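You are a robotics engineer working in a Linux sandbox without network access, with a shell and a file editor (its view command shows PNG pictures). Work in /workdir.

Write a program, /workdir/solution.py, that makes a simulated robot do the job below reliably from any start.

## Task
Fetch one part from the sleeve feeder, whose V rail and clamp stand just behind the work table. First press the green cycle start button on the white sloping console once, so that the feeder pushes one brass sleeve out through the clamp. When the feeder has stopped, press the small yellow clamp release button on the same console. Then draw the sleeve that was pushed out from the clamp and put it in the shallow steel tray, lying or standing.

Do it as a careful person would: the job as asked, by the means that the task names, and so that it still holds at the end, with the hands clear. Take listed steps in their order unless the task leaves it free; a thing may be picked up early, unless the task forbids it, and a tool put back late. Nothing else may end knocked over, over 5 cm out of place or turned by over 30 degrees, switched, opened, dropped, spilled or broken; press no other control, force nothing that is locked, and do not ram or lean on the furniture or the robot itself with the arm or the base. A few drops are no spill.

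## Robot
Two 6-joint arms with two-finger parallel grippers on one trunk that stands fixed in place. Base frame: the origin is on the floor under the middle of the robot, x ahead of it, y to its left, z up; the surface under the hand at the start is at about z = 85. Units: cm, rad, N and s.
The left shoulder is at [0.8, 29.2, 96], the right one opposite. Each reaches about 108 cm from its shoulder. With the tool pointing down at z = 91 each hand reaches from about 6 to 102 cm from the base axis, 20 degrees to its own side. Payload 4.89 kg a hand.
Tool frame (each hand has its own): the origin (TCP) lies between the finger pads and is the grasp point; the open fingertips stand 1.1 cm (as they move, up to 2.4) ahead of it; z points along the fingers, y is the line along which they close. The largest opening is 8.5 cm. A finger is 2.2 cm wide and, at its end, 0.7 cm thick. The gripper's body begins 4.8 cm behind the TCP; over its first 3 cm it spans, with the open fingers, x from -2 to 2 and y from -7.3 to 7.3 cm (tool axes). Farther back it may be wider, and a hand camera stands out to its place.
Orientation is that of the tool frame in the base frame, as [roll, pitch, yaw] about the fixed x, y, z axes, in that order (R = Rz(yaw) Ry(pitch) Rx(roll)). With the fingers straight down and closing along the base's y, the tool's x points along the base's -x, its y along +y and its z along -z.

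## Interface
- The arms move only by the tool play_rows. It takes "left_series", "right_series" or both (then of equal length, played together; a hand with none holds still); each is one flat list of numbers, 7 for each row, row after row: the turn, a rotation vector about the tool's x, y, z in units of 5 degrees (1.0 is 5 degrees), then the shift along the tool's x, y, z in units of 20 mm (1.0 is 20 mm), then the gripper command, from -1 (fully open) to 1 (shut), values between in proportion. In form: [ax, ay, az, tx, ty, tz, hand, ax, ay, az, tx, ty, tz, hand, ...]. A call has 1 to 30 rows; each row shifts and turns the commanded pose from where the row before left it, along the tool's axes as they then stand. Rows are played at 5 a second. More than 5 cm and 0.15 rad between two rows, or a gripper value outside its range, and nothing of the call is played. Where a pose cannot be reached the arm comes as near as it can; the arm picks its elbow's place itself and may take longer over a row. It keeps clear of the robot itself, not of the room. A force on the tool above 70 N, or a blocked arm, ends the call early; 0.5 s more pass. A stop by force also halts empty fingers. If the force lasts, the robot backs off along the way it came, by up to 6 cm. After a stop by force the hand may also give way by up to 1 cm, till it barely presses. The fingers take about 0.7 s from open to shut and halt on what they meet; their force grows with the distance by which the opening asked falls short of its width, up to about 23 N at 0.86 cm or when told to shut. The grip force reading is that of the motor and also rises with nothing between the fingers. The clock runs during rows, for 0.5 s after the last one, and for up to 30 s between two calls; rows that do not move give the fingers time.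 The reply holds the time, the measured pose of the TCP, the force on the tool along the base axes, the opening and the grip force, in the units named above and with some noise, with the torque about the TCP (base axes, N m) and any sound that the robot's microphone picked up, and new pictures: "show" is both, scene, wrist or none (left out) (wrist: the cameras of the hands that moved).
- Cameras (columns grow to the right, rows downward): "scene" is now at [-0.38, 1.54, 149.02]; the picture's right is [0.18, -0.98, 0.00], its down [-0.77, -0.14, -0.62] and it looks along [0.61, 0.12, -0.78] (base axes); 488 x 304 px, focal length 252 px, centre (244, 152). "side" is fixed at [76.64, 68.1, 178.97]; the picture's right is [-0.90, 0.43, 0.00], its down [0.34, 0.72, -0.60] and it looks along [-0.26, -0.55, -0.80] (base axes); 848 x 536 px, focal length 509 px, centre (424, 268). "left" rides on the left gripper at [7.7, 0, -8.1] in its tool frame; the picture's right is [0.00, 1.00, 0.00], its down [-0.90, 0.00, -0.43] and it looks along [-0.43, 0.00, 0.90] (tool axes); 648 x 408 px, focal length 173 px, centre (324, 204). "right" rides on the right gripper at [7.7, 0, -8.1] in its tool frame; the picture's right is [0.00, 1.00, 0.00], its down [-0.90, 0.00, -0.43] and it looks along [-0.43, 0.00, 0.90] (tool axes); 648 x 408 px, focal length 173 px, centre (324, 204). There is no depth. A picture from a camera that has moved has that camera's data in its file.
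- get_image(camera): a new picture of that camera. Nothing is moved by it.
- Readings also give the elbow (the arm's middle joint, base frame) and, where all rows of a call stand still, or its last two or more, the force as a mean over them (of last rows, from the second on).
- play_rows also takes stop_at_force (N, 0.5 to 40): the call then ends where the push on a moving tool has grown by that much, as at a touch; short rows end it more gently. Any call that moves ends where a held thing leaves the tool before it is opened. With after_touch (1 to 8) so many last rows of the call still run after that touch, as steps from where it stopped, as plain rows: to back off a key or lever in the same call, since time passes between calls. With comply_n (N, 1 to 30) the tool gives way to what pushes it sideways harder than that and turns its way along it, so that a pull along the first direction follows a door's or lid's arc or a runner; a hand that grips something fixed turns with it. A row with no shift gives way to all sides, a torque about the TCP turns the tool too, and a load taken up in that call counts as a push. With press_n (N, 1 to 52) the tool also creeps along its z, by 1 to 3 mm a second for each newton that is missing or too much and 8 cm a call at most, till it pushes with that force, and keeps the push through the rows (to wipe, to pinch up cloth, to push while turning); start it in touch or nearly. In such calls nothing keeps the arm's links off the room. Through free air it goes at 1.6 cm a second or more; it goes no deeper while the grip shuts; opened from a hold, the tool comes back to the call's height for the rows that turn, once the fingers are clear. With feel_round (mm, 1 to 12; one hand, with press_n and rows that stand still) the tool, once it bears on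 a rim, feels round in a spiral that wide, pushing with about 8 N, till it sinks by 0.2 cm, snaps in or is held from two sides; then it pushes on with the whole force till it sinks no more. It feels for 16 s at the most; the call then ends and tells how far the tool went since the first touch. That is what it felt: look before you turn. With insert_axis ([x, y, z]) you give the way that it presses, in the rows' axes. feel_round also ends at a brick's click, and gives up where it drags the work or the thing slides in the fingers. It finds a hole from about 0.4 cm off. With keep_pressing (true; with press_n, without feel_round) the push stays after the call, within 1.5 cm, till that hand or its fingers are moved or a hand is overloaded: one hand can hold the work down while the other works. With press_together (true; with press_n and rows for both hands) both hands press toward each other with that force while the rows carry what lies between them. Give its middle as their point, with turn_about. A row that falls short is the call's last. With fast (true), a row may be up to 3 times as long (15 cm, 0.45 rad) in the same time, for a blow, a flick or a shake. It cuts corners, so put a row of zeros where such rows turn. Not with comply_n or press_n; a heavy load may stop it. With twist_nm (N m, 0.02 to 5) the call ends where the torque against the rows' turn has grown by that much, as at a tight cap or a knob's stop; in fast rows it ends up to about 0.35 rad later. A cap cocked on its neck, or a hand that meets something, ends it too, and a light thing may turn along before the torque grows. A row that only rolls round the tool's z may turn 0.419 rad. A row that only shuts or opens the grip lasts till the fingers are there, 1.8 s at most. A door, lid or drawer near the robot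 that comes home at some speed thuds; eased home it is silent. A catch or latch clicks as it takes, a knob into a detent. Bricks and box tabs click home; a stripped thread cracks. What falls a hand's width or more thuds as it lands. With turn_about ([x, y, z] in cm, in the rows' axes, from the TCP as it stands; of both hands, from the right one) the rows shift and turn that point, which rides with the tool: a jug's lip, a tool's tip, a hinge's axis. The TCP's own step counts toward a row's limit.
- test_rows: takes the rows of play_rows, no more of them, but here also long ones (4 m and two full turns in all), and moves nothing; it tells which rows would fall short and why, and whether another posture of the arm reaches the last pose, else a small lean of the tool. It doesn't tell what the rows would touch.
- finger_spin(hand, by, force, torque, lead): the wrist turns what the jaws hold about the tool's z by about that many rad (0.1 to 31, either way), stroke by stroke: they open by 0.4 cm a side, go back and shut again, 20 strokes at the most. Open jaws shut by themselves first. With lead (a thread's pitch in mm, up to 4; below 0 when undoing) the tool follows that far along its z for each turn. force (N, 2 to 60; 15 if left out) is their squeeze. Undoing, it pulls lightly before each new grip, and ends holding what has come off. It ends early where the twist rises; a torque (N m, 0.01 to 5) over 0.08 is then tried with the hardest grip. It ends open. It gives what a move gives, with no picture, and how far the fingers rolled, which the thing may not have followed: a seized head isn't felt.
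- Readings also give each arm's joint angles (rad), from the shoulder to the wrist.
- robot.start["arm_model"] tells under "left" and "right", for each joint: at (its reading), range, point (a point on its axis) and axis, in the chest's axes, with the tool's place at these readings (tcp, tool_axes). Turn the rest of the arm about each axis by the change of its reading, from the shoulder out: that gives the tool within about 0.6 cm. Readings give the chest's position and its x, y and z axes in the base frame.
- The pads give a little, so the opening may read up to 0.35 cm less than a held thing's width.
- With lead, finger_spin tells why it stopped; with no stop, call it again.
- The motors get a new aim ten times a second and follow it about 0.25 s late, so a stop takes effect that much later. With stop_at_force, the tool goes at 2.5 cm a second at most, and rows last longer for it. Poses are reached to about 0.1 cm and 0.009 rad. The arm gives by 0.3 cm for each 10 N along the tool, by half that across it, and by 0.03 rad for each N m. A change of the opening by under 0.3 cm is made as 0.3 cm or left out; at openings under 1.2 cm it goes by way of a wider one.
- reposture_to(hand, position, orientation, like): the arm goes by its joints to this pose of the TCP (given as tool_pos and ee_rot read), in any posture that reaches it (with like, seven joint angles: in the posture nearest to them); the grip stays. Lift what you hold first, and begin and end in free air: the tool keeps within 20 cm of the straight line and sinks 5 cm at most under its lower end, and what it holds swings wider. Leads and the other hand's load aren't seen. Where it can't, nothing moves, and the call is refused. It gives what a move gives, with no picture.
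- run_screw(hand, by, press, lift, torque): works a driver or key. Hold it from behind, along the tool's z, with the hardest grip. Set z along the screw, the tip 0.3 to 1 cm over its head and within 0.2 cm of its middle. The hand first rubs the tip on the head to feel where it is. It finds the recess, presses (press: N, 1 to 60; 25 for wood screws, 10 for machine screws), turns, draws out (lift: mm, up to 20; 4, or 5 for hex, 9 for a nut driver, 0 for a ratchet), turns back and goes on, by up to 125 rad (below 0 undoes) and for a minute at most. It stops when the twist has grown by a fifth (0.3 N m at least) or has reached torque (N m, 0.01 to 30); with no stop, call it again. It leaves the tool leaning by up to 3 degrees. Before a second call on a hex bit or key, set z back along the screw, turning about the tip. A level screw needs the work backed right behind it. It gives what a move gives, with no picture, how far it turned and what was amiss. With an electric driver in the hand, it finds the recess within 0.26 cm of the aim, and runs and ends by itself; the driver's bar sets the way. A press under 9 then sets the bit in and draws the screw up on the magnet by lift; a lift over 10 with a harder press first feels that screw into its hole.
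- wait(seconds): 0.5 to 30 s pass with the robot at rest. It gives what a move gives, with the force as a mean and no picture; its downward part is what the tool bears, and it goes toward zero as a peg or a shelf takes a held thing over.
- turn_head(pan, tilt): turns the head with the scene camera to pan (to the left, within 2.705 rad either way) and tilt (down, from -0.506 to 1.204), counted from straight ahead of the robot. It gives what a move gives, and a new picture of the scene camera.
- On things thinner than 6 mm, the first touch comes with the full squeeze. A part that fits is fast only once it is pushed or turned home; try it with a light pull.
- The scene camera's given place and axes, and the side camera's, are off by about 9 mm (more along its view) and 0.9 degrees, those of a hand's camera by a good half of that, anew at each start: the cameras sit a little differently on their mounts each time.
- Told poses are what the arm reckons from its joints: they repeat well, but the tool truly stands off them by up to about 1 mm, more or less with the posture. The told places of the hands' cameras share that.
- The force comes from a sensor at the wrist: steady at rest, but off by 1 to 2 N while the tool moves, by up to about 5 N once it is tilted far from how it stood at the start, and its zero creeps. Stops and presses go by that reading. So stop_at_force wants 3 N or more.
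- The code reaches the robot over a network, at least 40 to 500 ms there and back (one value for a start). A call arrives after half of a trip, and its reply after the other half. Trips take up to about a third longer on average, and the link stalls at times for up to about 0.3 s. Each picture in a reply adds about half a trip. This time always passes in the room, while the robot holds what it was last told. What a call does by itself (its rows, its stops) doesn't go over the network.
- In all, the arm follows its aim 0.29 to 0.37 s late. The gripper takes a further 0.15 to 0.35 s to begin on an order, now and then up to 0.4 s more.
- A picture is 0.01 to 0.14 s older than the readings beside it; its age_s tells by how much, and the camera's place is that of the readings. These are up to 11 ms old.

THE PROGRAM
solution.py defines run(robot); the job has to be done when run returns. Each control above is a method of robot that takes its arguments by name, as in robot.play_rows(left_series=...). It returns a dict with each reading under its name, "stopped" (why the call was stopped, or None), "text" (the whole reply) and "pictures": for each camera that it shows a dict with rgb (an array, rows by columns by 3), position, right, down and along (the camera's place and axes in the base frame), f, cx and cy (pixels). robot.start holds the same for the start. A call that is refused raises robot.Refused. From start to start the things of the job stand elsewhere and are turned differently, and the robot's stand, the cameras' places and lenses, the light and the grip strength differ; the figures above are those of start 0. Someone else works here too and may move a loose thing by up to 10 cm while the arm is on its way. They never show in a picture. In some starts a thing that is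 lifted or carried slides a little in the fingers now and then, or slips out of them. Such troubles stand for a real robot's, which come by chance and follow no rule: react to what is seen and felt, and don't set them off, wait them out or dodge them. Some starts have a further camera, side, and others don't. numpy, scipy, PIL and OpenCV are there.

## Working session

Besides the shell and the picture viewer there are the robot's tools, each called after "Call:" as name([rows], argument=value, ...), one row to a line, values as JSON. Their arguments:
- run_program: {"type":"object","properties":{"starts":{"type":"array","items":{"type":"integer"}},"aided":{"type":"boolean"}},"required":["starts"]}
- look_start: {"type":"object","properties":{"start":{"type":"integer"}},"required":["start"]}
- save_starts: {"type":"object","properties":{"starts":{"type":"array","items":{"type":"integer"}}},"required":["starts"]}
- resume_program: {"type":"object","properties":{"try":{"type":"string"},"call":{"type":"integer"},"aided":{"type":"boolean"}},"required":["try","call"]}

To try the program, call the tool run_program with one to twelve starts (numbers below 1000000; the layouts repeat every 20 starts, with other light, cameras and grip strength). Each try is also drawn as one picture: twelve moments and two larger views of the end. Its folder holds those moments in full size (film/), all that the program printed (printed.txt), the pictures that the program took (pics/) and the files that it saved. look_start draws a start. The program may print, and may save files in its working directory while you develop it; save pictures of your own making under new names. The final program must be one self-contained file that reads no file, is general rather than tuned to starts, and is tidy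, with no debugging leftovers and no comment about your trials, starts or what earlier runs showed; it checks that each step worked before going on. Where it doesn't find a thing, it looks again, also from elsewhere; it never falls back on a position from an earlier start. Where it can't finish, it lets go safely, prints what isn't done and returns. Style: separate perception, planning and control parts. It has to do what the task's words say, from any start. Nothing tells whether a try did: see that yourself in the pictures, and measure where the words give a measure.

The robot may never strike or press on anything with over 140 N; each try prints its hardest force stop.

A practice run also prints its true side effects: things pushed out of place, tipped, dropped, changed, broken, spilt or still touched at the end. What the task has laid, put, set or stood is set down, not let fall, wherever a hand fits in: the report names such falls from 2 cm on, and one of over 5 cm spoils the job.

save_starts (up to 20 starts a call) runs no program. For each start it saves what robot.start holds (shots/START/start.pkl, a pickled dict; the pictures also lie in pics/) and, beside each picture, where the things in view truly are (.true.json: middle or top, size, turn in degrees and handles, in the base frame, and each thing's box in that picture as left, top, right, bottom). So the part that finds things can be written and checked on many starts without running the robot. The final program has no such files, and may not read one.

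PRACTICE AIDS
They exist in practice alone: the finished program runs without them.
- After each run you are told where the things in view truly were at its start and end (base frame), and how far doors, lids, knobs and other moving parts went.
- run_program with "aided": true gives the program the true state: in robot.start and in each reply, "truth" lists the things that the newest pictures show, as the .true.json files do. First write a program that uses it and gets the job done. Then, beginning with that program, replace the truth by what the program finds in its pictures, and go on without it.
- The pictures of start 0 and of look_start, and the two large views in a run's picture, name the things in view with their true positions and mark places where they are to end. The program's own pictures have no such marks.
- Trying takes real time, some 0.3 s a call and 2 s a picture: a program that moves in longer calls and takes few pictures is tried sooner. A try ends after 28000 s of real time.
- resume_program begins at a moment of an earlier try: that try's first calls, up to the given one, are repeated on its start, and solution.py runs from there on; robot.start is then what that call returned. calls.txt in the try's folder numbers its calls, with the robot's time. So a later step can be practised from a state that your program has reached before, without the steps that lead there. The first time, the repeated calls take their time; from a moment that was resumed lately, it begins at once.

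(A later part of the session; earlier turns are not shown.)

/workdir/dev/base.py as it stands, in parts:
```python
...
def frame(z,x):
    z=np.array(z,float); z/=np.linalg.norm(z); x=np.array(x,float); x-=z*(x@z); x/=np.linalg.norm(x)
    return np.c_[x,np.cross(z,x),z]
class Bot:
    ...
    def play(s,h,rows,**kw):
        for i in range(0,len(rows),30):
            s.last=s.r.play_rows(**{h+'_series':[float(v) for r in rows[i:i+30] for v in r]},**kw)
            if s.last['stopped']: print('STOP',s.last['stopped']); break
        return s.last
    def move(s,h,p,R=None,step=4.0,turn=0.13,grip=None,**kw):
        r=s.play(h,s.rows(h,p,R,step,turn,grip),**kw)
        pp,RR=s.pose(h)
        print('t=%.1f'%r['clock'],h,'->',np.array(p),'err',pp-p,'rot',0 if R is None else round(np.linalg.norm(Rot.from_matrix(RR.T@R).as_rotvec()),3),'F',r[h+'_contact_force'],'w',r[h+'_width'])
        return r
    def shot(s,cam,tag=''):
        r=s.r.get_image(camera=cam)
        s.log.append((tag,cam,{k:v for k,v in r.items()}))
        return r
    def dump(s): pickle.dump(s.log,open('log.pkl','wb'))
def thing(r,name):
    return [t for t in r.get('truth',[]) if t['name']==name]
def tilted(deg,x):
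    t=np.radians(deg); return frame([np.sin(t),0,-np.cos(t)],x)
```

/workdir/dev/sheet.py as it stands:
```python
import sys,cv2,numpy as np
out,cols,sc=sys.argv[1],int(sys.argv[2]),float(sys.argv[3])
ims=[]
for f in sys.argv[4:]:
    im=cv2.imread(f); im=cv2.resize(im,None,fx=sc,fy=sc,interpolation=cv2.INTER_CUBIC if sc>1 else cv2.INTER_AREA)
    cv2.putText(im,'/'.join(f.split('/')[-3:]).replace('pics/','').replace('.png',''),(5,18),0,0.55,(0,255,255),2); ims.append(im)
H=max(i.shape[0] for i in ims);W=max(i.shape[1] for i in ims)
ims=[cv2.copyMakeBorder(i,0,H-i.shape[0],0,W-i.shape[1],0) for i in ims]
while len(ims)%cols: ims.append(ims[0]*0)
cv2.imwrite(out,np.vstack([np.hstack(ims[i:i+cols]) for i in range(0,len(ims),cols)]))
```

```bash
cd /workdir; head -32 runs/004_start2/printed.txt | cut -c1-200; ls runs/004_start2/pics | grep -v json | tr '\n' ' '
```

```text
t=3.4 right -> [ 89.5   -1.8  100.51] err [-0.02  0.    0.03] rot 0.007 F [2.0, 1.8, 0.9] w 0.0
STOP stopped in row 10 (right hand): the force on the tool changed by as much as was asked; the commanded pose now lies on the row's line, as far along as the tool got
t=5.9 right -> [91.93 -1.8  96.72] err [-0.83  0.02  1.33] rot 0.004 F [-0.5, 1.3, 2.7] w 0.0
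['heard: click']
t=7.5 right -> [ 87.87 -14.8  103.03] err [ 0.1  -0.01 -0.18] rot 0.005 F [2.0, 1.4, 0.5] w 0.0
[]
8.9 []
10.3 []
11.7 []
13.1 []
14.6 []
16.1 []
17.5 []
18.9 []
t=19.9 right -> [ 89.5  -17.   100.51] err [-0.01 -0.05  0.08] rot 0.006 F [2.5, 1.9, 0.4] w 0.0
STOP stopped in row 9 (right hand): the force on the tool changed by as much as was asked; the commanded pose now lies on the row's line, as far along as the tool got
t=22.4 right -> [ 91.93 -17.    96.72] err [-0.75  0.03  1.37] rot 0.001 F [-0.3, 1.6, 2.5] w 0.0
['heard: click']
t=23.6 right -> [ 86.79 -17.   104.71] err [-0.01 -0.01 -0.2 ] rot 0.002 F [2.2, 1.6, 0.2] w 0.0
[]
t=27.2 right -> [ 50 -50 130] err [-0.06  0.23  0.24] rot 0.003 F [-0.1, 0.3, 0.0] w 0.0
t=31.2 left -> [ 93.54  24.15 110.55] err [-0.09  0.02  0.04] rot 0.005 F [-0.5, 2.0, 4.2] w 8.52
pre [93.5, 24.18, 110.52] F [-1.5, 1.7, 4.0] T [-0.04, 0.45, -0.24] w 8.52 0.1 [([103.5, 26.4, 104.8], 180.0, 90), ([103.5, 33.1, 104.8], -179.0, 90)] []
t=38.3 left -> [103.93  24.15 104.55] err [-0.01 -0.02  0.02] rot 0.006 F [-1.2, 1.8, 3.8] w 8.52
at [103.92, 24.15, 104.56] F [-1.0, 1.8, 4.0] T [-0.05, 0.48, -0.26] w 8.52 0.1 [([103.5, 26.4, 104.8], 180.0, 90), ([103.5, 33.1, 104.8], -179.0, 90)] []
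shut [103.96, 24.13, 104.58] F [-1.5, 1.4, 1.6] T [-0.17, 0.41, -0.25] w 5.36 24.9 [([103.6, 26.4, 104.8], -180.0, 90), ([103.5, 33.1, 104.8], 179.0, 90)] []
t=45.3 left -> [103.93  22.15 104.55] err [-0.04  0.04 -0.01] rot 0.005 F [-1.9, 2.5, 4.3] w 5.36
d2 [103.9, 22.19, 104.55] F [-2.4, 1.6, 4.0] T [-0.16, 0.44, -0.26] w 5.36 24.8 [([103.5, 24.4, 104.8], 180.0, 90), ([103.5, 33.1, 104.8], 179.0, 90)] []
t=49.2 left -> [103.93  18.15 104.55] err [ 0.01 -0.01 -0.09] rot 0.005 F [-1.0, 1.9, 4.1] w 5.36
d6 [103.91, 18.14, 104.47] F [-1.5, 1.7, 3.8] T [-0.17, 0.39, -0.25] w 5.36 24.5 [([103.6, 20.4, 104.8], 180.0, 90), ([103.5, 33.1, 104.8], 179.0, 90)] []
t=53.1 left -> [ 91.93  18.15 107.55] err [-0.1  -0.01  0.04] rot 0.008 F [-1.0, 2.0, -2.1] w 5.36
back [91.84, 18.15, 107.56] F [-1.0, 1.9, -2.1] T [-0.17, 0.42, -0.28] w 5.36 24.9 [([91.5, 20.3, 107.9], -180.0, 90), ([103.5, 33.1, 104.8], 179.0, 90)] []
000_left.png 000_right.png 000_scene.png 000_side.png 005_right.png 007_right.png 009_right.png 012_right.png 014_right.png 016_right.png 018_right.png 021_right.png 031_left.png 035_left.png 036_side.png 040_left.png 043_left.png 047_left.png 048_side.png 052_left.png 055_left.png 059_left.png 060_side.png 064_left.png 068_left.png 069_side.png 072_left.png 076_left.png 
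```

```bash
cd /workdir; P=runs/004_start2/pics; python3 dev/sheet.py dev/s.png 3 1 $P/031_left.png $P/035_left.png $P/040_left.png $P/043_left.png $P/047_left.png $P/052_left.png $P/055_left.png $P/059_left.png $P/068_left.png $P/072_left.png $P/076_left.png $P/005_right.png; python3 -c "
import cv2,numpy as np
P='runs/004_start2/pics/'
a=np.hstack([cv2.imread(P+f+'_right.png')[200:310,350:500] for f in ['005','007','009','012']]);b=np.hstack([cv2.imread(P+f+'_right.png')[200:310,350:500] for f in ['014','016','018','021']])
t=cv2.resize(np.vstack([a,b])[::-1,::-1],None,fx=2.5,fy=2.5,interpolation=cv2.INTER_CUBIC)
s=np.hstack([cv2.imread(P+f+'_side.png')[236:536,0:400] for f in ['036','048']])
s=cv2.resize(s,(1500,562),interpolation=cv2.INTER_CUBIC)
cv2.imwrite('dev/s2.png',np.vstack([t,s]))"
```

```text
(no output)
```

View /workdir/dev/s.png

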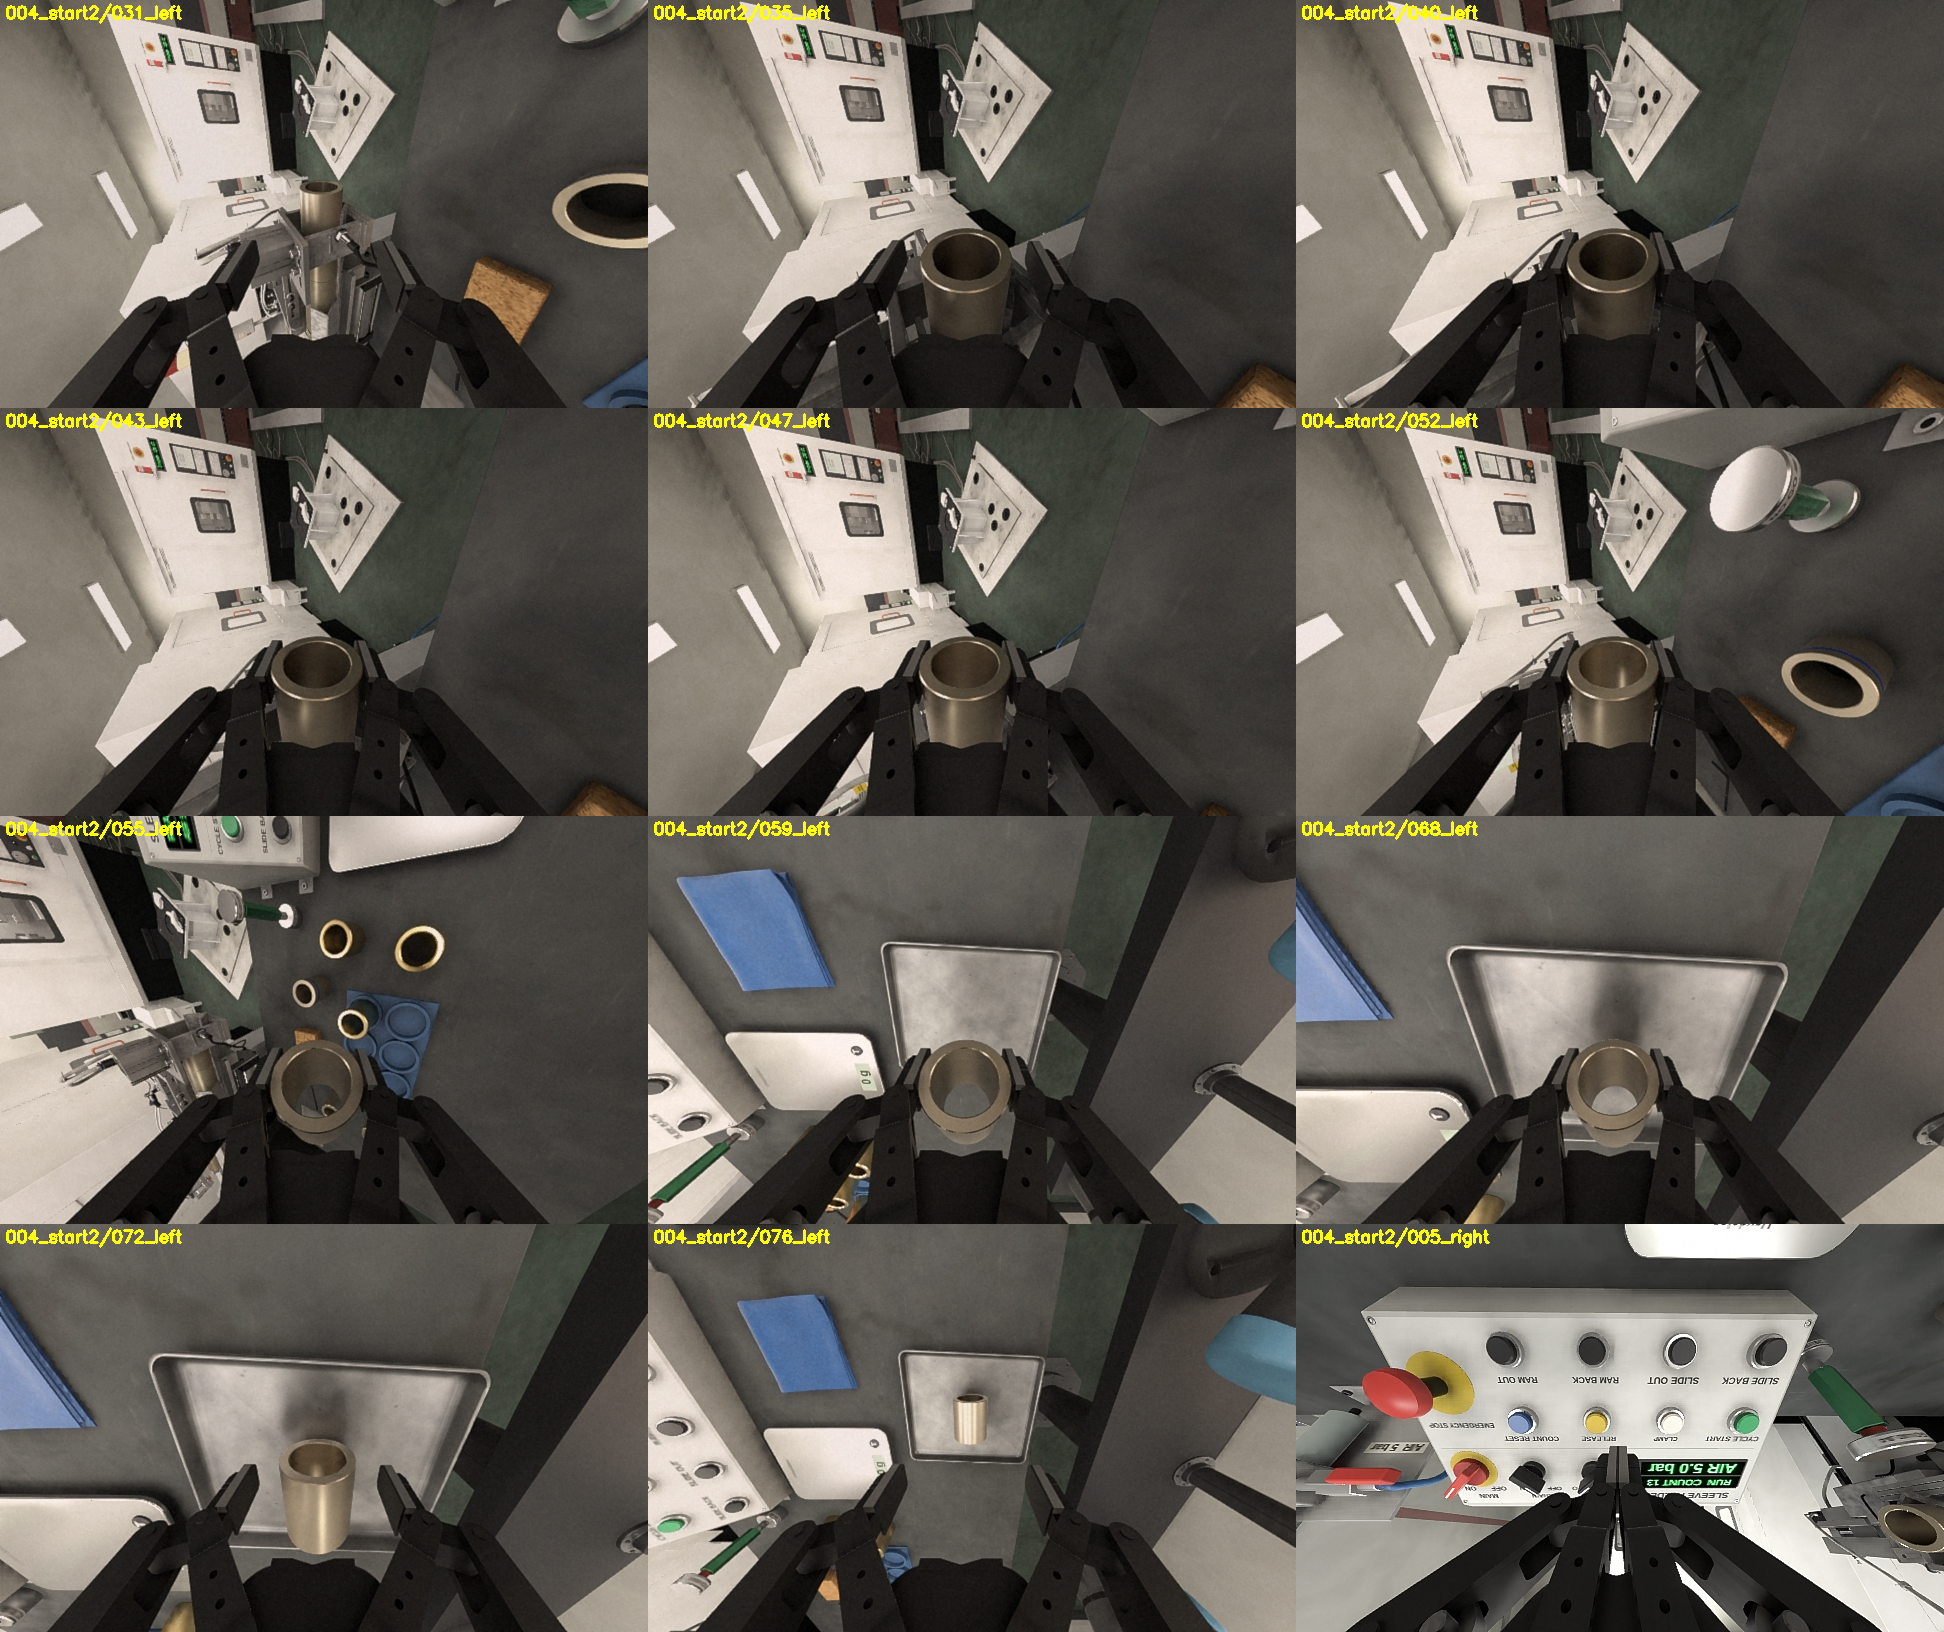

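View /workdir/dev/s2.png

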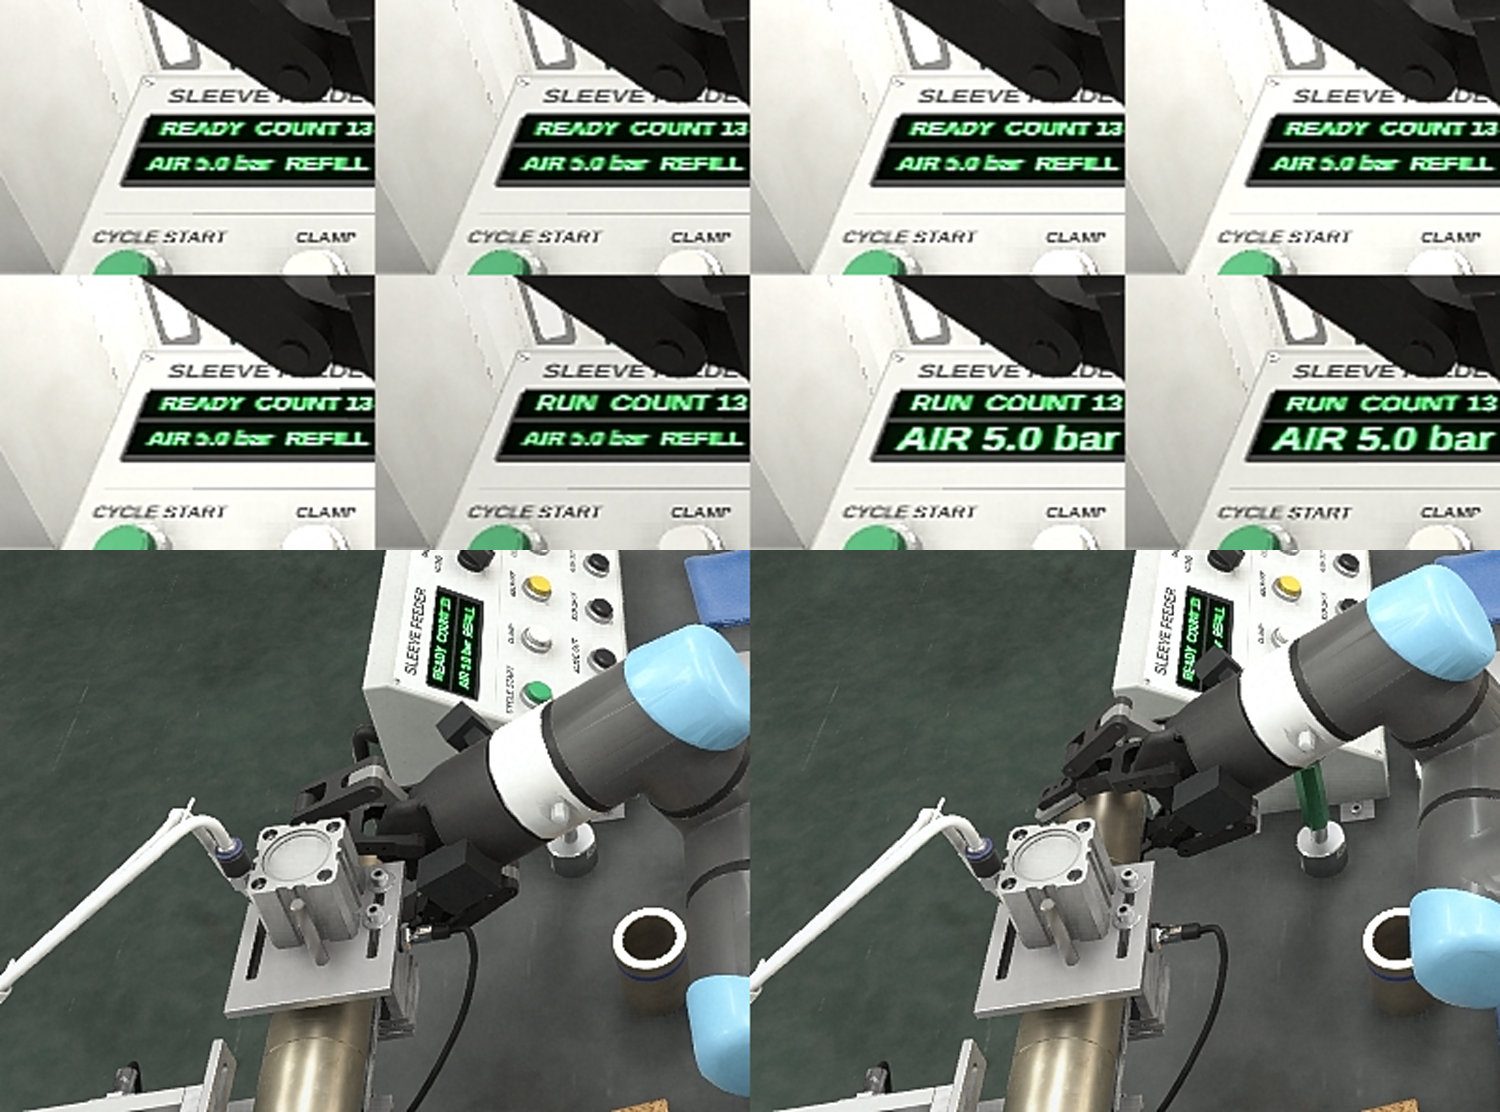

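```bash
cd /workdir; cat > dev/e4.py <<'E'
def heard(r): return [l for l in r['text'].split('\n') if 'heard' in l.lower()]
def sl(r): return [(t['centre'],t['yaw'],t['tilt']) for t in r['truth'] if t['name']=='brass sleeve'][:1]
def st(robot,b,tag,cam='left'):
    r=b.last
    q=b.shot(cam,tag); q['state']=r
    b.log[-1][2]['state']={k:v for k,v in r.items() if k not in('pictures',)}
    print('   ',tag,r['left_tool_pos'],'F',r['left_contact_force'],'T',r['left_torque'],'w',r['left_width'],r['left_grasp_force'],sl(q),[t['top'] for t in thing(q,'blank tray')],heard(r))
    return q
CAM=np.array([7.7,0,-8.1])
def view(target,d,dist,roll):
    R=frame(d,[-1,0,-0.3])@Rot.from_rotvec([0,0,np.radians(roll)]).as_matrix()
    return target-R[:,2]*dist-R@CAM,R
def press(b,h,g,ax,force):
    R=frame(ax,[-1,0,0])
    b.move(h,g-ax*5,R,grip=1.0)
    rows=b.rows(h,g-ax*0.8,R,step=0.3)+[[0,0,0,0,0,-0.75,1.0]]*3
    r=b.play(h,rows,stop_at_force=force,after_touch=3); print(r['clock'],heard(r),r[h+'_tool_pos'])
def run(robot):
    b=Bot(robot)
    g=np.array(thing(robot.start,'cycle start button')[0]['handles'][0])
    y=np.array(thing(robot.start,'clamp release button')[0]['handles'][0])
    tray=np.array(thing(robot.start,'blank tray')[0]['top'])
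    b.log.append(('start','all',robot.start))
    ax=np.array([.54,0,-.84]); ax/=np.linalg.norm(ax)
    S=g+[11.3,35.1,8.5]; C=g+[0,-11,0]
    D=frame([0,0,-1],[-1,0,0])
    print(robot.test_rows(left_series=[0,0,0,-50,0,0,-1]))
    print(robot.test_rows(left_series=[0,0,0,-5,0,0,-1]))
    b.move('right',[42,-42,130],D)
    b.move('left',[60,12,126],frame([.75,-.2,-.63],[-1,0,0])); st(robot,b,'first')
    for i,(d,dist,roll) in enumerate([([.62,-.25,-.74],27,-75),([.80,-.1,-.6],22,-20),([.55,-.4,-.73],21,25),([.66,-.1,-.74],27,80)]):
        b.move('left',*view(C,d,dist,roll)); st(robot,b,'survey%d'%i)
    W=view(g+ax*0+[4,-4,2.5],[.62,-.1,-.78],17,0)
    b.move('left',*W); st(robot,b,'disp0')
    press(b,'left',g,ax,13)
    b.move('left',*W,grip=-1.0); st(robot,b,'disp1')
    b.last=robot.wait(seconds=6); st(robot,b,'disp2')
    F=S+[0,-10.25,0]
    R=tilted(60,[0,-1,0])
    T=F+[0,1.1,0]+R[:,2]*0.5
    b.move('left',T-R[:,2]*20+[0,-8,2],R); st(robot,b,'ring0')
    b.move('left',T-R[:,2]*10+[0,-6,0],R); st(robot,b,'ring1')
    b.move('left',T-R[:,2]*7,R); st(robot,b,'ring2')
    b.move('right',y-ax*15,frame(ax,[-1,0,0]),grip=1.0)
    press(b,'right',y,ax,13)
    b.move('right',y-ax*15,frame(ax,[-1,0,0]))
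    st(robot,b,'ring3')
    b.move('right',[42,-42,130],D,grip=-1.0)
    b.move('left',T,R,step=1,stop_at_force=6); st(robot,b,'at')
    b.grip['left']=1.0
    b.play('left',[[0]*6+[1.0]]*2)
    b.move('left',T+[0,-6,0.0],R,step=0.5,stop_at_force=15); st(robot,b,'d6')
    b.move('left',T+[-15,-6,2],R,step=2); st(robot,b,'back')
    q=st(robot,b,'scene','scene'); q=st(robot,b,'right','right')
    b.move('left',T+[-35,-6,2],tilted(45,[0,-1,0]),step=3); st(robot,b,'mid')
    R0=tilted(0,[0,-1,0])
    b.move('left',tray+[0,6,18],R0,step=3); q=st(robot,b,'hover')
    for t in thing(q,'blank tray'): tray=np.array(t['top'])
    b.move('left',tray+[0,-2,9],R0,step=3); q=st(robot,b,'low')
    for t in thing(q,'blank tray'): tray=np.array(t['top'])
    b.move('left',tray+[0,-2,2.6],R0,step=0.4,stop_at_force=10); st(robot,b,'touch')
    b.grip['left']=-1.0
    b.play('left',[[0]*6+[-1.0]]*2)
    b.move('left',tray+[0,-2,12],R0,step=3)
    b.move('left',tray+[0,7,20],R0,step=3); st(robot,b,'up')
    b.dump()
E
cat dev/base.py dev/e4.py > solution.py
```

```text
(no output)
```

Call:
run_program(starts=[10,4], aided=true)

```text
start 10: the program ran to its end; ended at 94 s after 54 calls; force stops 0; side effects: none; picture: runs/005_start10/film.png
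truly, at the start (base frame, cm): cycle start button middle [92.5, 8.2, 95.8], slid to -0.0 (shut 0.0, open 0.4); clamp release button middle [92.5, -7.0, 95.8], slid to -0.0 (shut 0.0, open 0.4); brass sleeve middle [103.5, 43.3, 104.8], turned -180.0 degrees; blank tray top [42.9, 2.2, 85.4], turned -114.0 degrees; gauge plunger middle [71.0, -36.0, 105.2], slid to -0.0 (shut 0.0, open 5.2); steel tray middle [42.9, 2.2, 86.1], turned -114.0 degrees; parts scale tare button middle [62.9, -1.5, 86.9], slid to -0.0 (shut 0.0, open 0.2)
truly, at the end (base frame, cm): cycle start button middle [92.5, 8.2, 95.8], slid to -0.0 (shut 0.0, open 0.4); clamp release button middle [92.5, -7.0, 95.8], slid to -0.0 (shut 0.0, open 0.4); brass sleeve middle [43.9, 2.5, 88.1], turned 180.0 degrees; blank tray top [42.9, 2.2, 85.4], turned -114.0 degrees; steel tray middle [42.9, 2.2, 86.1], turned -114.0 degrees; parts scale tare button middle [62.9, -1.5, 86.9], slid to -0.0 (shut 0.0, open 0.2); turned brass sleeve middle [67.0, 23.0, 88.3], turned 20.0 degrees; parts scale middle [71.5, 4.0, 85.9], turned -90.0 degrees; gauge plunger middle [71.0, -36.0, 105.2], slid to -0.0 (shut 0.0, open 5.2); turned brass sleeve middle [78.5, 22.0, 88.3], turned 67.0 degrees; cleaning cloth middle [71.0, -17.0, 85.3], its own corners [[64.3, -11.1, 85.1], [64.2, -11.7, 85.3], [64.6, -11.6, 85.4], [64.9, -11.2, 85.6]], 27% lying open; turned brass sleeve middle [74.4, 35.0, 88.9], turned -27.0 degrees
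truly, parts that move: cycle start button slides from 0 (shut) to 4 (open) mm: -0 at the start, -0 to -0 on the way, -0 at the end; clamp release button slides from 0 (shut) to 4 (open) mm: -0 at the start, -0 to -0 on the way, -0 at the end; gauge plunger slides from 0 (shut) to 52 (open) mm: -0 at the start, -0 to -0 on the way, -0 at the end; parts scale tare button slides from 0 (shut) to 2 (open) mm: -0 at the start, -0 to -0 on the way, -0 at the end; slide back button slides from 0 (shut) to 4 (open) mm: -0 at the start, -0 to -0 on the way, -0 at the end; slide out button slides from 0 (shut) to 4 (open) mm: -0 at the start, -0 to -0 on the way, -0 at the end; clamp button slides from 0 (shut) to 4 (open) mm: -0 at the start, -0 to -0 on the way, -0 at the end; ram back button slides from 0 (shut) to 4 (open) mm: -0 at the start, -0 to -0 on the way, -0 at the end
8.0] F [0.1, -1.1, 0.7] T [0.07, 0.07, 0.08] w 8.53 0.1 [([103.5, 36.4, 104.8], -180.0, 90)] [[42.9, 2.2, 85.4]] []
t=59.3 right -> [ 42 -42 130] err [ 0.12 -0.05  0.28] rot 0.012 F [0.0, 0.3, 0.4] w 8.53
t=63.0 left -> [103.93  34.15 104.55] err [-0.07  0.01  0.1 ] rot 0.003 F [-0.5, -0.9, 0.6] w 8.53
    at [103.86, 34.16, 104.65] F [-0.5, -0.9, 0.6] T [0.04, 0.01, 0.05] w 8.53 0.0 [([103.5, 36.4, 104.8], -180.0, 90)] [[42.9, 2.2, 85.4]] []
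t=70.1 left -> [103.93  28.15 104.55] err [ 0.03  0.08 -0.12] rot 0.004 F [0.0, -0.9, 0.7] w 5.36
    d6 [103.96, 28.23, 104.43] F [0.0, -0.9, 0.7] T [-0.09, 0.04, 0.04] w 5.36 29.3 [([103.5, 30.5, 104.6], -179.0, 91)] [[42.9, 2.2, 85.4]] []
t=73.1 left -> [ 88.93  28.15 106.55] err [-0.03 -0.04  0.13] rot 0.004 F [0.1, -1.1, -5.2] w 5.36
    back [88.9, 28.11, 106.68] F [0.1, -1.1, -5.2] T [-0.05, 0.02, 0.08] w 5.36 29.7 [([88.5, 30.4, 106.9], -179.0, 91)] [[42.9, 2.2, 85.4]] []
    scene [88.9, 28.11, 106.68] F [0.1, -1.1, -5.2] T [-0.05, 0.02, 0.08] w 5.36 29.7 [([88.4, 30.4, 106.8], -179.0, 91)] [[42.9, 2.2, 85.4]] []
    right [88.9, 28.11, 106.68] F [0.1, -1.1, -5.2] T [-0.05, 0.02, 0.08] w 5.36 29.7 [([88.4, 30.4, 106.8], -179.0, 91)] [[42.9, 2.2, 85.4]] []
t=77.5 left -> [ 68.93  28.15 106.55] err [ 0.06 -0.12 -0.06] rot 0.006 F [0.1, -0.6, -5.9] w 5.36
    mid [68.99, 28.03, 106.49] F [0.1, -0.6, -5.9] T [-0.09, -0.05, 0.03] w 5.36 29.7 [([68.6, 30.3, 106.7], -179.0, 91)] [[42.9, 2.2, 85.4]] []
t=80.9 left -> [ 42.9   8.2 103.4] err [-0.04  0.01 -0.04] rot 0.006 F [-0.1, 0.2, -6.1] w 5.36
    hover [42.86, 8.21, 103.36] F [-0.1, 0.2, -6.1] T [-0.17, -0.03, 0.0] w 5.36 29.5 [([42.8, 10.5, 103.7], -179.0, 91)] [[42.9, 2.2, 85.4]] []
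t=83.1 left -> [42.9  0.2 94.4] err [ 0.   -0.01 -0.04] rot 0.008 F [-0.3, -0.3, -5.7] w 5.36
    low [42.9, 0.19, 94.36] F [-0.3, -0.3, -5.7] T [-0.1, -0.03, 0.0] w 5.36 29.4 [([42.9, 2.5, 94.7], 179.0, 90)] [[42.9, 2.2, 85.4]] []
t=87.6 left -> [42.9  0.2 88. ] err [ 0.07 -0.03 -0.07] rot 0.005 F [-0.2, -0.5, -5.4] w 5.36
    touch [42.97, 0.17, 87.93] F [-0.2, -0.5, -5.4] T [-0.07, -0.02, 0.01] w 5.36 30.0 [([42.9, 2.5, 88.3], 180.0, 90)] [[42.9, 2.2, 85.4]] []
t=91.2 left -> [42.9  0.2 97.4] err [-0.02 -0.01  0.03] rot 0.006 F [0.1, -0.4, -0.6] w 8.53
t=93.1 left -> [ 42.9   9.2 105.4] err [ 0.   -0.01  0.01] rot 0.004 F [0.1, -0.6, -0.5] w 8.53
    up [42.9, 9.19, 105.41] F [0.1, -0.6, -0.5] T [0.09, 0.01, 0.0] w 8.53 0.1 [([43.9, 2.5, 88.1], 180.0, 90)] [[42.9, 2.2, 85.4]] []

start 4: the program ran to its end; ended at 82 s after 54 calls; force stops 0; side effects: none; picture: runs/005_start4/film.png
truly, at the start (base frame, cm): cycle start button middle [87.5, -1.8, 95.8], slid to -0.0 (shut 0.0, open 0.4); clamp release button middle [87.5, -17.0, 95.8], slid to -0.0 (shut 0.0, open 0.4); brass sleeve middle [98.5, 33.3, 104.8], turned -180.0 degrees; blank tray top [40.9, -1.3, 85.4], turned -81.0 degrees; gauge plunger middle [66.0, -46.0, 105.2], slid to -0.0 (shut 0.0, open 5.2); turned brass sleeve middle [62.0, 13.0, 88.3], turned 20.0 degrees; steel tray middle [40.9, -1.3, 86.1], turned -81.0 degrees; turned brass sleeve middle [69.4, 25.0, 88.9], turned -27.0 degrees; turned brass sleeve middle [73.5, 12.0, 88.3], turned 67.0 degrees; parts scale tare button middle [57.9, -11.5, 86.9], slid to -0.0 (shut 0.0, open 0.2); cleaning cloth middle [66.0, -27.0, 85.3], its own corners [[59.3, -21.1, 85.1], [59.2, -21.7, 85.3], [59.6, -21.6, 85.4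], [59.9, -21.2, 85.6]], 27% lying open; parts scale middle [66.5, -6.0, 85.9], turned -90.0 degrees
truly, at the end (base frame, cm): cycle start button middle [87.5, -1.8, 95.8], slid to -0.0 (shut 0.0, open 0.4); clamp release button middle [87.5, -17.0, 95.8], slid to -0.0 (shut 0.0, open 0.4); brass sleeve middle [41.0, -1.4, 88.1], turned -180.0 degrees; blank tray top [40.9, -1.3, 85.4], turned -81.0 degrees; steel tray middle [40.9, -1.3, 86.1], turned -81.0 degrees; turned brass sleeve middle [62.0, 13.0, 88.3], turned 20.0 degrees; parts scale tare button middle [57.9, -11.5, 86.9], slid to -0.0 (shut 0.0, open 0.2); parts scale middle [66.5, -6.0, 85.9], turned -90.0 degrees; gauge plunger middle [66.0, -46.0, 105.2], slid to -0.0 (shut 0.0, open 5.2); turned brass sleeve middle [73.5, 12.0, 88.3], turned 67.0 degrees; turned brass sleeve middle [69.4, 25.0, 88.9], turned -27.0 degrees; pocket tray middle [65.5, 32.5, 85.8], turned -90.0 degrees; slide back button middle [82.0, -1.8, 92.2], slid to -0.0 (shut 0.0, open 0.4)
truly, parts that move: cycle start button slides from 0 (shut) to 4 (open) mm: -0 at the start, -0 to -0 on the way, -0 at the end; clamp release button slides from 0 (shut) to 4 (open) mm: -0 at the start, -0 to -0 on the way, -0 at the end; gauge plunger slides from 0 (shut) to 52 (open) mm: -0 at the start, -0 to -0 on the way, -0 at the end; parts scale tare button slides from 0 (shut) to 2 (open) mm: -0 at the start, -0 to -0 on the way, -0 at the end; slide back button slides from 0 (shut) to 4 (open) mm: -0 at the start, -0 to -0 on the way, -0 at the end; clamp button slides from 0 (shut) to 4 (open) mm: -0 at the start, -0 to -0 on the way, -0 at the end; slide out button slides from 0 (shut) to 4 (open) mm: -0 at the start, -0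 to -0 on the way, -0 at the end; ram back button slides from 0 (shut) to 4 (open) mm: -0 at the start, -0 to -0 on the way, -0 at the end
t 0.011 F [-0.1, -0.1, 0.2] w 8.53
t=55.7 left -> [ 98.93  24.15 104.55] err [ 0.03  0.01 -0.06] rot 0.005 F [0.7, -0.1, -0.4] w 8.53
    at [98.96, 24.16, 104.49] F [0.7, -0.1, -0.4] T [-0.03, 0.0, -0.01] w 8.53 0.0 [([98.5, 26.4, 104.8], -180.0, 90)] [[40.9, -1.3, 85.4]] []
t=62.4 left -> [ 98.93  18.15 104.55] err [0.07 0.06 0.06] rot 0.004 F [1.0, 0.1, -0.5] w 5.37
    d6 [99.0, 18.21, 104.61] F [1.0, 0.1, -0.5] T [-0.15, -0.02, -0.06] w 5.37 34.8 [([98.5, 20.5, 104.9], -180.0, 90)] [[40.9, -1.3, 85.4]] []
t=65.7 left -> [ 83.93  18.15 106.55] err [ 0.02 -0.04 -0.03] rot 0.004 F [1.3, -0.1, -6.1] w 5.37
    back [83.95, 18.11, 106.52] F [1.3, -0.1, -6.1] T [-0.14, 0.0, -0.02] w 5.37 35.0 [([83.5, 20.4, 106.8], -180.0, 90)] [[40.9, -1.3, 85.4]] []
    scene [83.95, 18.11, 106.52] F [1.3, -0.1, -6.1] T [-0.14, 0.0, -0.02] w 5.37 35.0 [([83.5, 20.4, 106.8], -180.0, 90)] [[40.9, -1.3, 85.4]] []
    right [83.95, 18.11, 106.52] F [1.3, -0.1, -6.1] T [-0.14, 0.0, -0.02] w 5.37 35.0 [([83.5, 20.4, 106.8], -180.0, 90)] [[40.9, -1.3, 85.4]] []
t=68.4 left -> [ 63.93  18.15 106.55] err [ 0.01 -0.03  0.09] rot 0.005 F [0.7, 0.3, -5.9] w 5.32
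    mid [63.94, 18.12, 106.64] F [0.7, 0.3, -5.9] T [-0.17, 0.08, -0.05] w 5.32 32.2 [([64.3, 20.3, 106.3], 157.0, 74)] [[40.9, -1.3, 85.4]] []
t=71.0 left -> [ 40.9   4.7 103.4] err [-0.01 -0.02 -0.11] rot 0.007 F [0.4, 0.3, -6.0] w 5.32
    hover [40.89, 4.68, 103.29] F [0.4, 0.3, -6.0] T [-0.18, 0.07, 0.0] w 5.32 31.4 [([40.9, 6.8, 102.9], 137.0, 67)] [[40.9, -1.3, 85.4]] []
t=72.7 left -> [40.9 -3.3 94.4] err [ 0.03 -0.03 -0.04] rot 0.006 F [0.0, 0.4, -5.4] w 5.32
    low [40.93, -3.33, 94.36] F [0.0, 0.4, -5.4] T [-0.21, 0.01, 0.0] w 5.32 32.4 [([40.9, -1.2, 93.9], 136.0, 67)] [[40.9, -1.3, 85.4]] []
STOP stopped in row 15 (left hand): the force on the tool changed by as much as was asked; the commanded pose now lies on the row's line, as far along as the tool got
t=76.5 left -> [40.9 -3.3 88. ] err [ 0.02 -0.07  1.48] rot 0.006 F [0.1, -0.1, -6.3] w 5.29
    touch [40.92, -3.37, 89.48] F [0.1, -0.1, -6.3] T [-0.14, 0.02, -0.02] w 5.29 32.0 [([40.9, -1.2, 89.2], 143.0, 72)] [[40.9, -1.3, 85.4]] []
t=79.7 left -> [40.9 -3.3 97.4] err [-0.05  0.    0.01] rot 0.006 F [-0.5, -0.2, -1.0] w 8.53
t=81.4 left -> [ 40.9   5.7 105.4] err [ 0.03  0.03 -0.02] rot 0.004 F [-0.4, 0.0, -0.1] w 8.53
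    up [40.93, 5.73, 105.38] F [-0.4, 0.0, -0.1] T [0.0, -0.06, 0.0] w 8.53 0.1 [([41.0, -1.4, 88.1], -180.0, 90)] [[40.9, -1.3, 85.4]] []
```

```bash
cd /workdir; head -30 runs/005_start10/printed.txt | cut -c1-700; python3 dev/sheet.py dev/s.png 4 0.75 $(ls runs/005_start10/pics/*.png | grep -v 000_)
```

```text
{'stopped': None, 'text': 'left hand would fall short: row 1 (row 1: joint 3 at its end (1 is at the shoulder); short by 66.5 cm and 0.0 rad; no clear posture reaches the last pose from here)', 'left hand would fall short': 'row 1 (row 1: joint 3 at its end (1 is at the shoulder); short by 66.5 cm and 0.0 rad; no clear posture reaches the last pose from here)', 'truth': [{'name': 'cycle start button', 'centre': [92.5, 8.2, 95.8], 'handles': [[92.2, 8.2, 96.3]], 'moves': 'slides', 'axis': [0.54, 0.0, -0.84], 'now': -0.0, 'shut_open': [0.0, 0.4]}, {'name': 'clamp release button', 'centre': [92.5, -7.0, 95.8], 'handles': [[92.2, -7.0, 96.3]], 'moves': 'slides', 'axis': [0.54, 0.0, -0.84], 'now'
{'stopped': None, 'text': 'every row is in reach', 'every row is in reach': '', 'truth': [{'name': 'cycle start button', 'centre': [92.5, 8.2, 95.8], 'handles': [[92.2, 8.2, 96.3]], 'moves': 'slides', 'axis': [0.54, 0.0, -0.84], 'now': -0.0, 'shut_open': [0.0, 0.4]}, {'name': 'clamp release button', 'centre': [92.5, -7.0, 95.8], 'handles': [[92.2, -7.0, 96.3]], 'moves': 'slides', 'axis': [0.54, 0.0, -0.84], 'now': -0.0, 'shut_open': [0.0, 0.4]}, {'name': 'brass sleeve', 'centre': [103.5, 43.3, 104.8], 'size': [5.3, 5.3, 6.7], 'yaw': -180.0, 'tilt': 90, 'foot_top_z': [102.1, 107.5]}, {'name': 'blank tray', 'top': [42.9, 2.2, 85.4], 'size': [20.9, 18.4], 'yaw': -114.0}, {'name': 'gauge plunger
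t=2.8 right -> [ 42 -42 130] err [ 0.01 -0.06  0.  ] rot 0.002 F [0.0, 0.2, -0.1] w 8.53
t=5.2 left -> [ 60  12 126] err [-0.05  0.03 -0.04] rot 0.005 F [-0.5, -1.3, 1.2] w 8.53
    first [59.95, 12.03, 125.96] F [-0.5, -1.3, 1.2] T [0.15, 0.1, 0.09] w 8.53 0.1 [([103.5, 43.3, 104.8], -180.0, 90)] [[42.9, 2.2, 85.4]] []
t=8.4 left -> [ 82.58   9.3  109.62] err [ 0.07 -0.02  0.09] rot 0.004 F [-0.5, -0.7, 1.7] w 8.53
    survey0 [82.65, 9.28, 109.71] F [-0.5, -0.7, 1.7] T [0.13, 0.12, 0.03] w 8.53 0.1 [([103.5, 43.3, 104.8], -180.0, 90)] [[42.9, 2.2, 85.4]] []
t=11.4 left -> [ 85.6    1.72 110.03] err [0.04 0.01 0.07] rot 0.004 F [-0.1, -0.8, 0.3] w 8.53
    survey1 [85.64, 1.73, 110.1] F [-0.1, -0.8, 0.3] T [0.07, 0.03, 0.03] w 8.53 0.1 [([103.5, 43.3, 104.8], -180.0, 90)] [[42.9, 2.2, 85.4]] []
t=13.9 left -> [ 90.45   0.36 110.88] err [-0.09  0.05  0.02] rot 0.004 F [-1.3, -1.0, 1.6] w 8.53
    survey2 [90.36, 0.41, 110.9] F [-1.3, -1.0, 1.6] T [0.19, 0.03, 0.09] w 8.53 0.1 [([103.5, 43.3, 104.8], -180.0, 90)] [[42.9, 2.2, 85.4]] []
t=16.9 left -> [ 80.44  -8.38 112.02] err [0.04 0.05 0.05] rot 0.009 F [0.5, -1.2, 0.6] w 8.53
    survey3 [80.48, -8.33, 112.07] F [0.5, -1.2, 0.6] T [0.13, 0.13, 0.07] w 8.53 0.0 [([103.5, 43.3, 104.8], -180.0, 90)] [[42.9, 2.2, 85.4]] []
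t=20.4 left -> [ 96.73   5.39 110.5 ] err [-0.06  0.06 -0.01] rot 0.008 F [-0.1, -0.8, 1.2] w 8.53
    disp0 [96.67, 5.45, 110.49] F [-0.1, -0.8, 1.2] T [0.08, 0.09, 0.03] w 8.53 0.1 [([103.5, 43.3, 104.8], -180.0, 90)] [[42.9, 2.2, 85.4]] []
t=22.4 left -> [ 89.5    8.2  100.51] err [-0.04 -0.06 -0.1 ] rot 0.005 F [0.2, -1.5, -0.1] w 0.0
27.1 ['heard: click'] [88.76, 8.22, 101.78]
t=28.8 left -> [ 96.73   5.39 110.5 ] err [-0.   -0.08 -0.16] rot 0.01 F [-0.2, -1.3, 0.4] w 8.53
    disp1 [96.73, 5.31, 110.34] F [-0.2, -1.3, 0.4] T [0.13, -0.01, 0.07] w 8.53 0.0 [([103.5, 36.4, 104.8], -180.0, 90)] [[42.9, 2.2, 85.4]] []
    disp2 [96.73, 5.33, 110.39] F [-0.2, -1.2, 0.1] T [0.12, -0.01, 0.05] w 8.53 0.1 [([103.5, 36.4, 104.8], -180.0, 90)] [[42.9, 2.2, 85.4]] []
t=39.6 left -> [ 86.61  26.15 116.55] err [-0.04 -0.02 -0.05] rot 0.007 F [0.5, -1.0, 0.2] w 8.53
    ring0 [86.57, 26.13, 116.5] F [0.5, -1.0, 0.2] T [0.08, 0.03, 0.05] w 8.53 0.1 [([103.5, 36.4, 104.8], -180.0, 90)] [[42.9, 2.2, 85.4]] []
t=41.4 left -> [ 95.27  28.15 109.55] err [0.01 0.04 0.02] rot 0.007 F [-0.2, -1.6, 0.5] w 8.53
    ring1 [95.28, 28.19, 109.57] F [-0.2, -1.6, 0.5] T [0.09, 0.02, 0.11] w 8.53 0.1 [([103.5, 36.4, 104.8], -180.0, 90)] [[42.9, 2.2, 85.4]] []
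t=43.0 left -> [ 97.87  34.15 108.05] err [0.02 0.02 0.04] rot 0.006 F [-0.2, -1.6, 0.7] w 8.53
    ring2 [97.89, 34.17, 108.09] F [-0.2, -1.6, 0.7] T [0.1, 0.03, 0.12] w 8.53 0.0 [([103.5, 36.4, 104.8], -180.0, 90)] [[42.9, 2.2, 85.4]] []
t=47.4 right -> [ 84.09  -7.   108.92] err [ 0.02 -0.1  -0.03] rot 0.004 F [-0.3, 1.2, -1.7] w 0.0
t=48.9 right -> [ 89.5   -7.   100.51] err [-0.01 -0.02 -0.01] rot 0.006 F [0.2, 1.7, -1.2] w 0.0
53.6 ['heard: click'] [88.79, -7.05, 101.59]
t=55.1 right -> [ 84.09  -7.   108.92] err [ 0.01 -0.03 -0.02] rot 0.004 F [0.2, 2.0, -2.0] w 0.0
```

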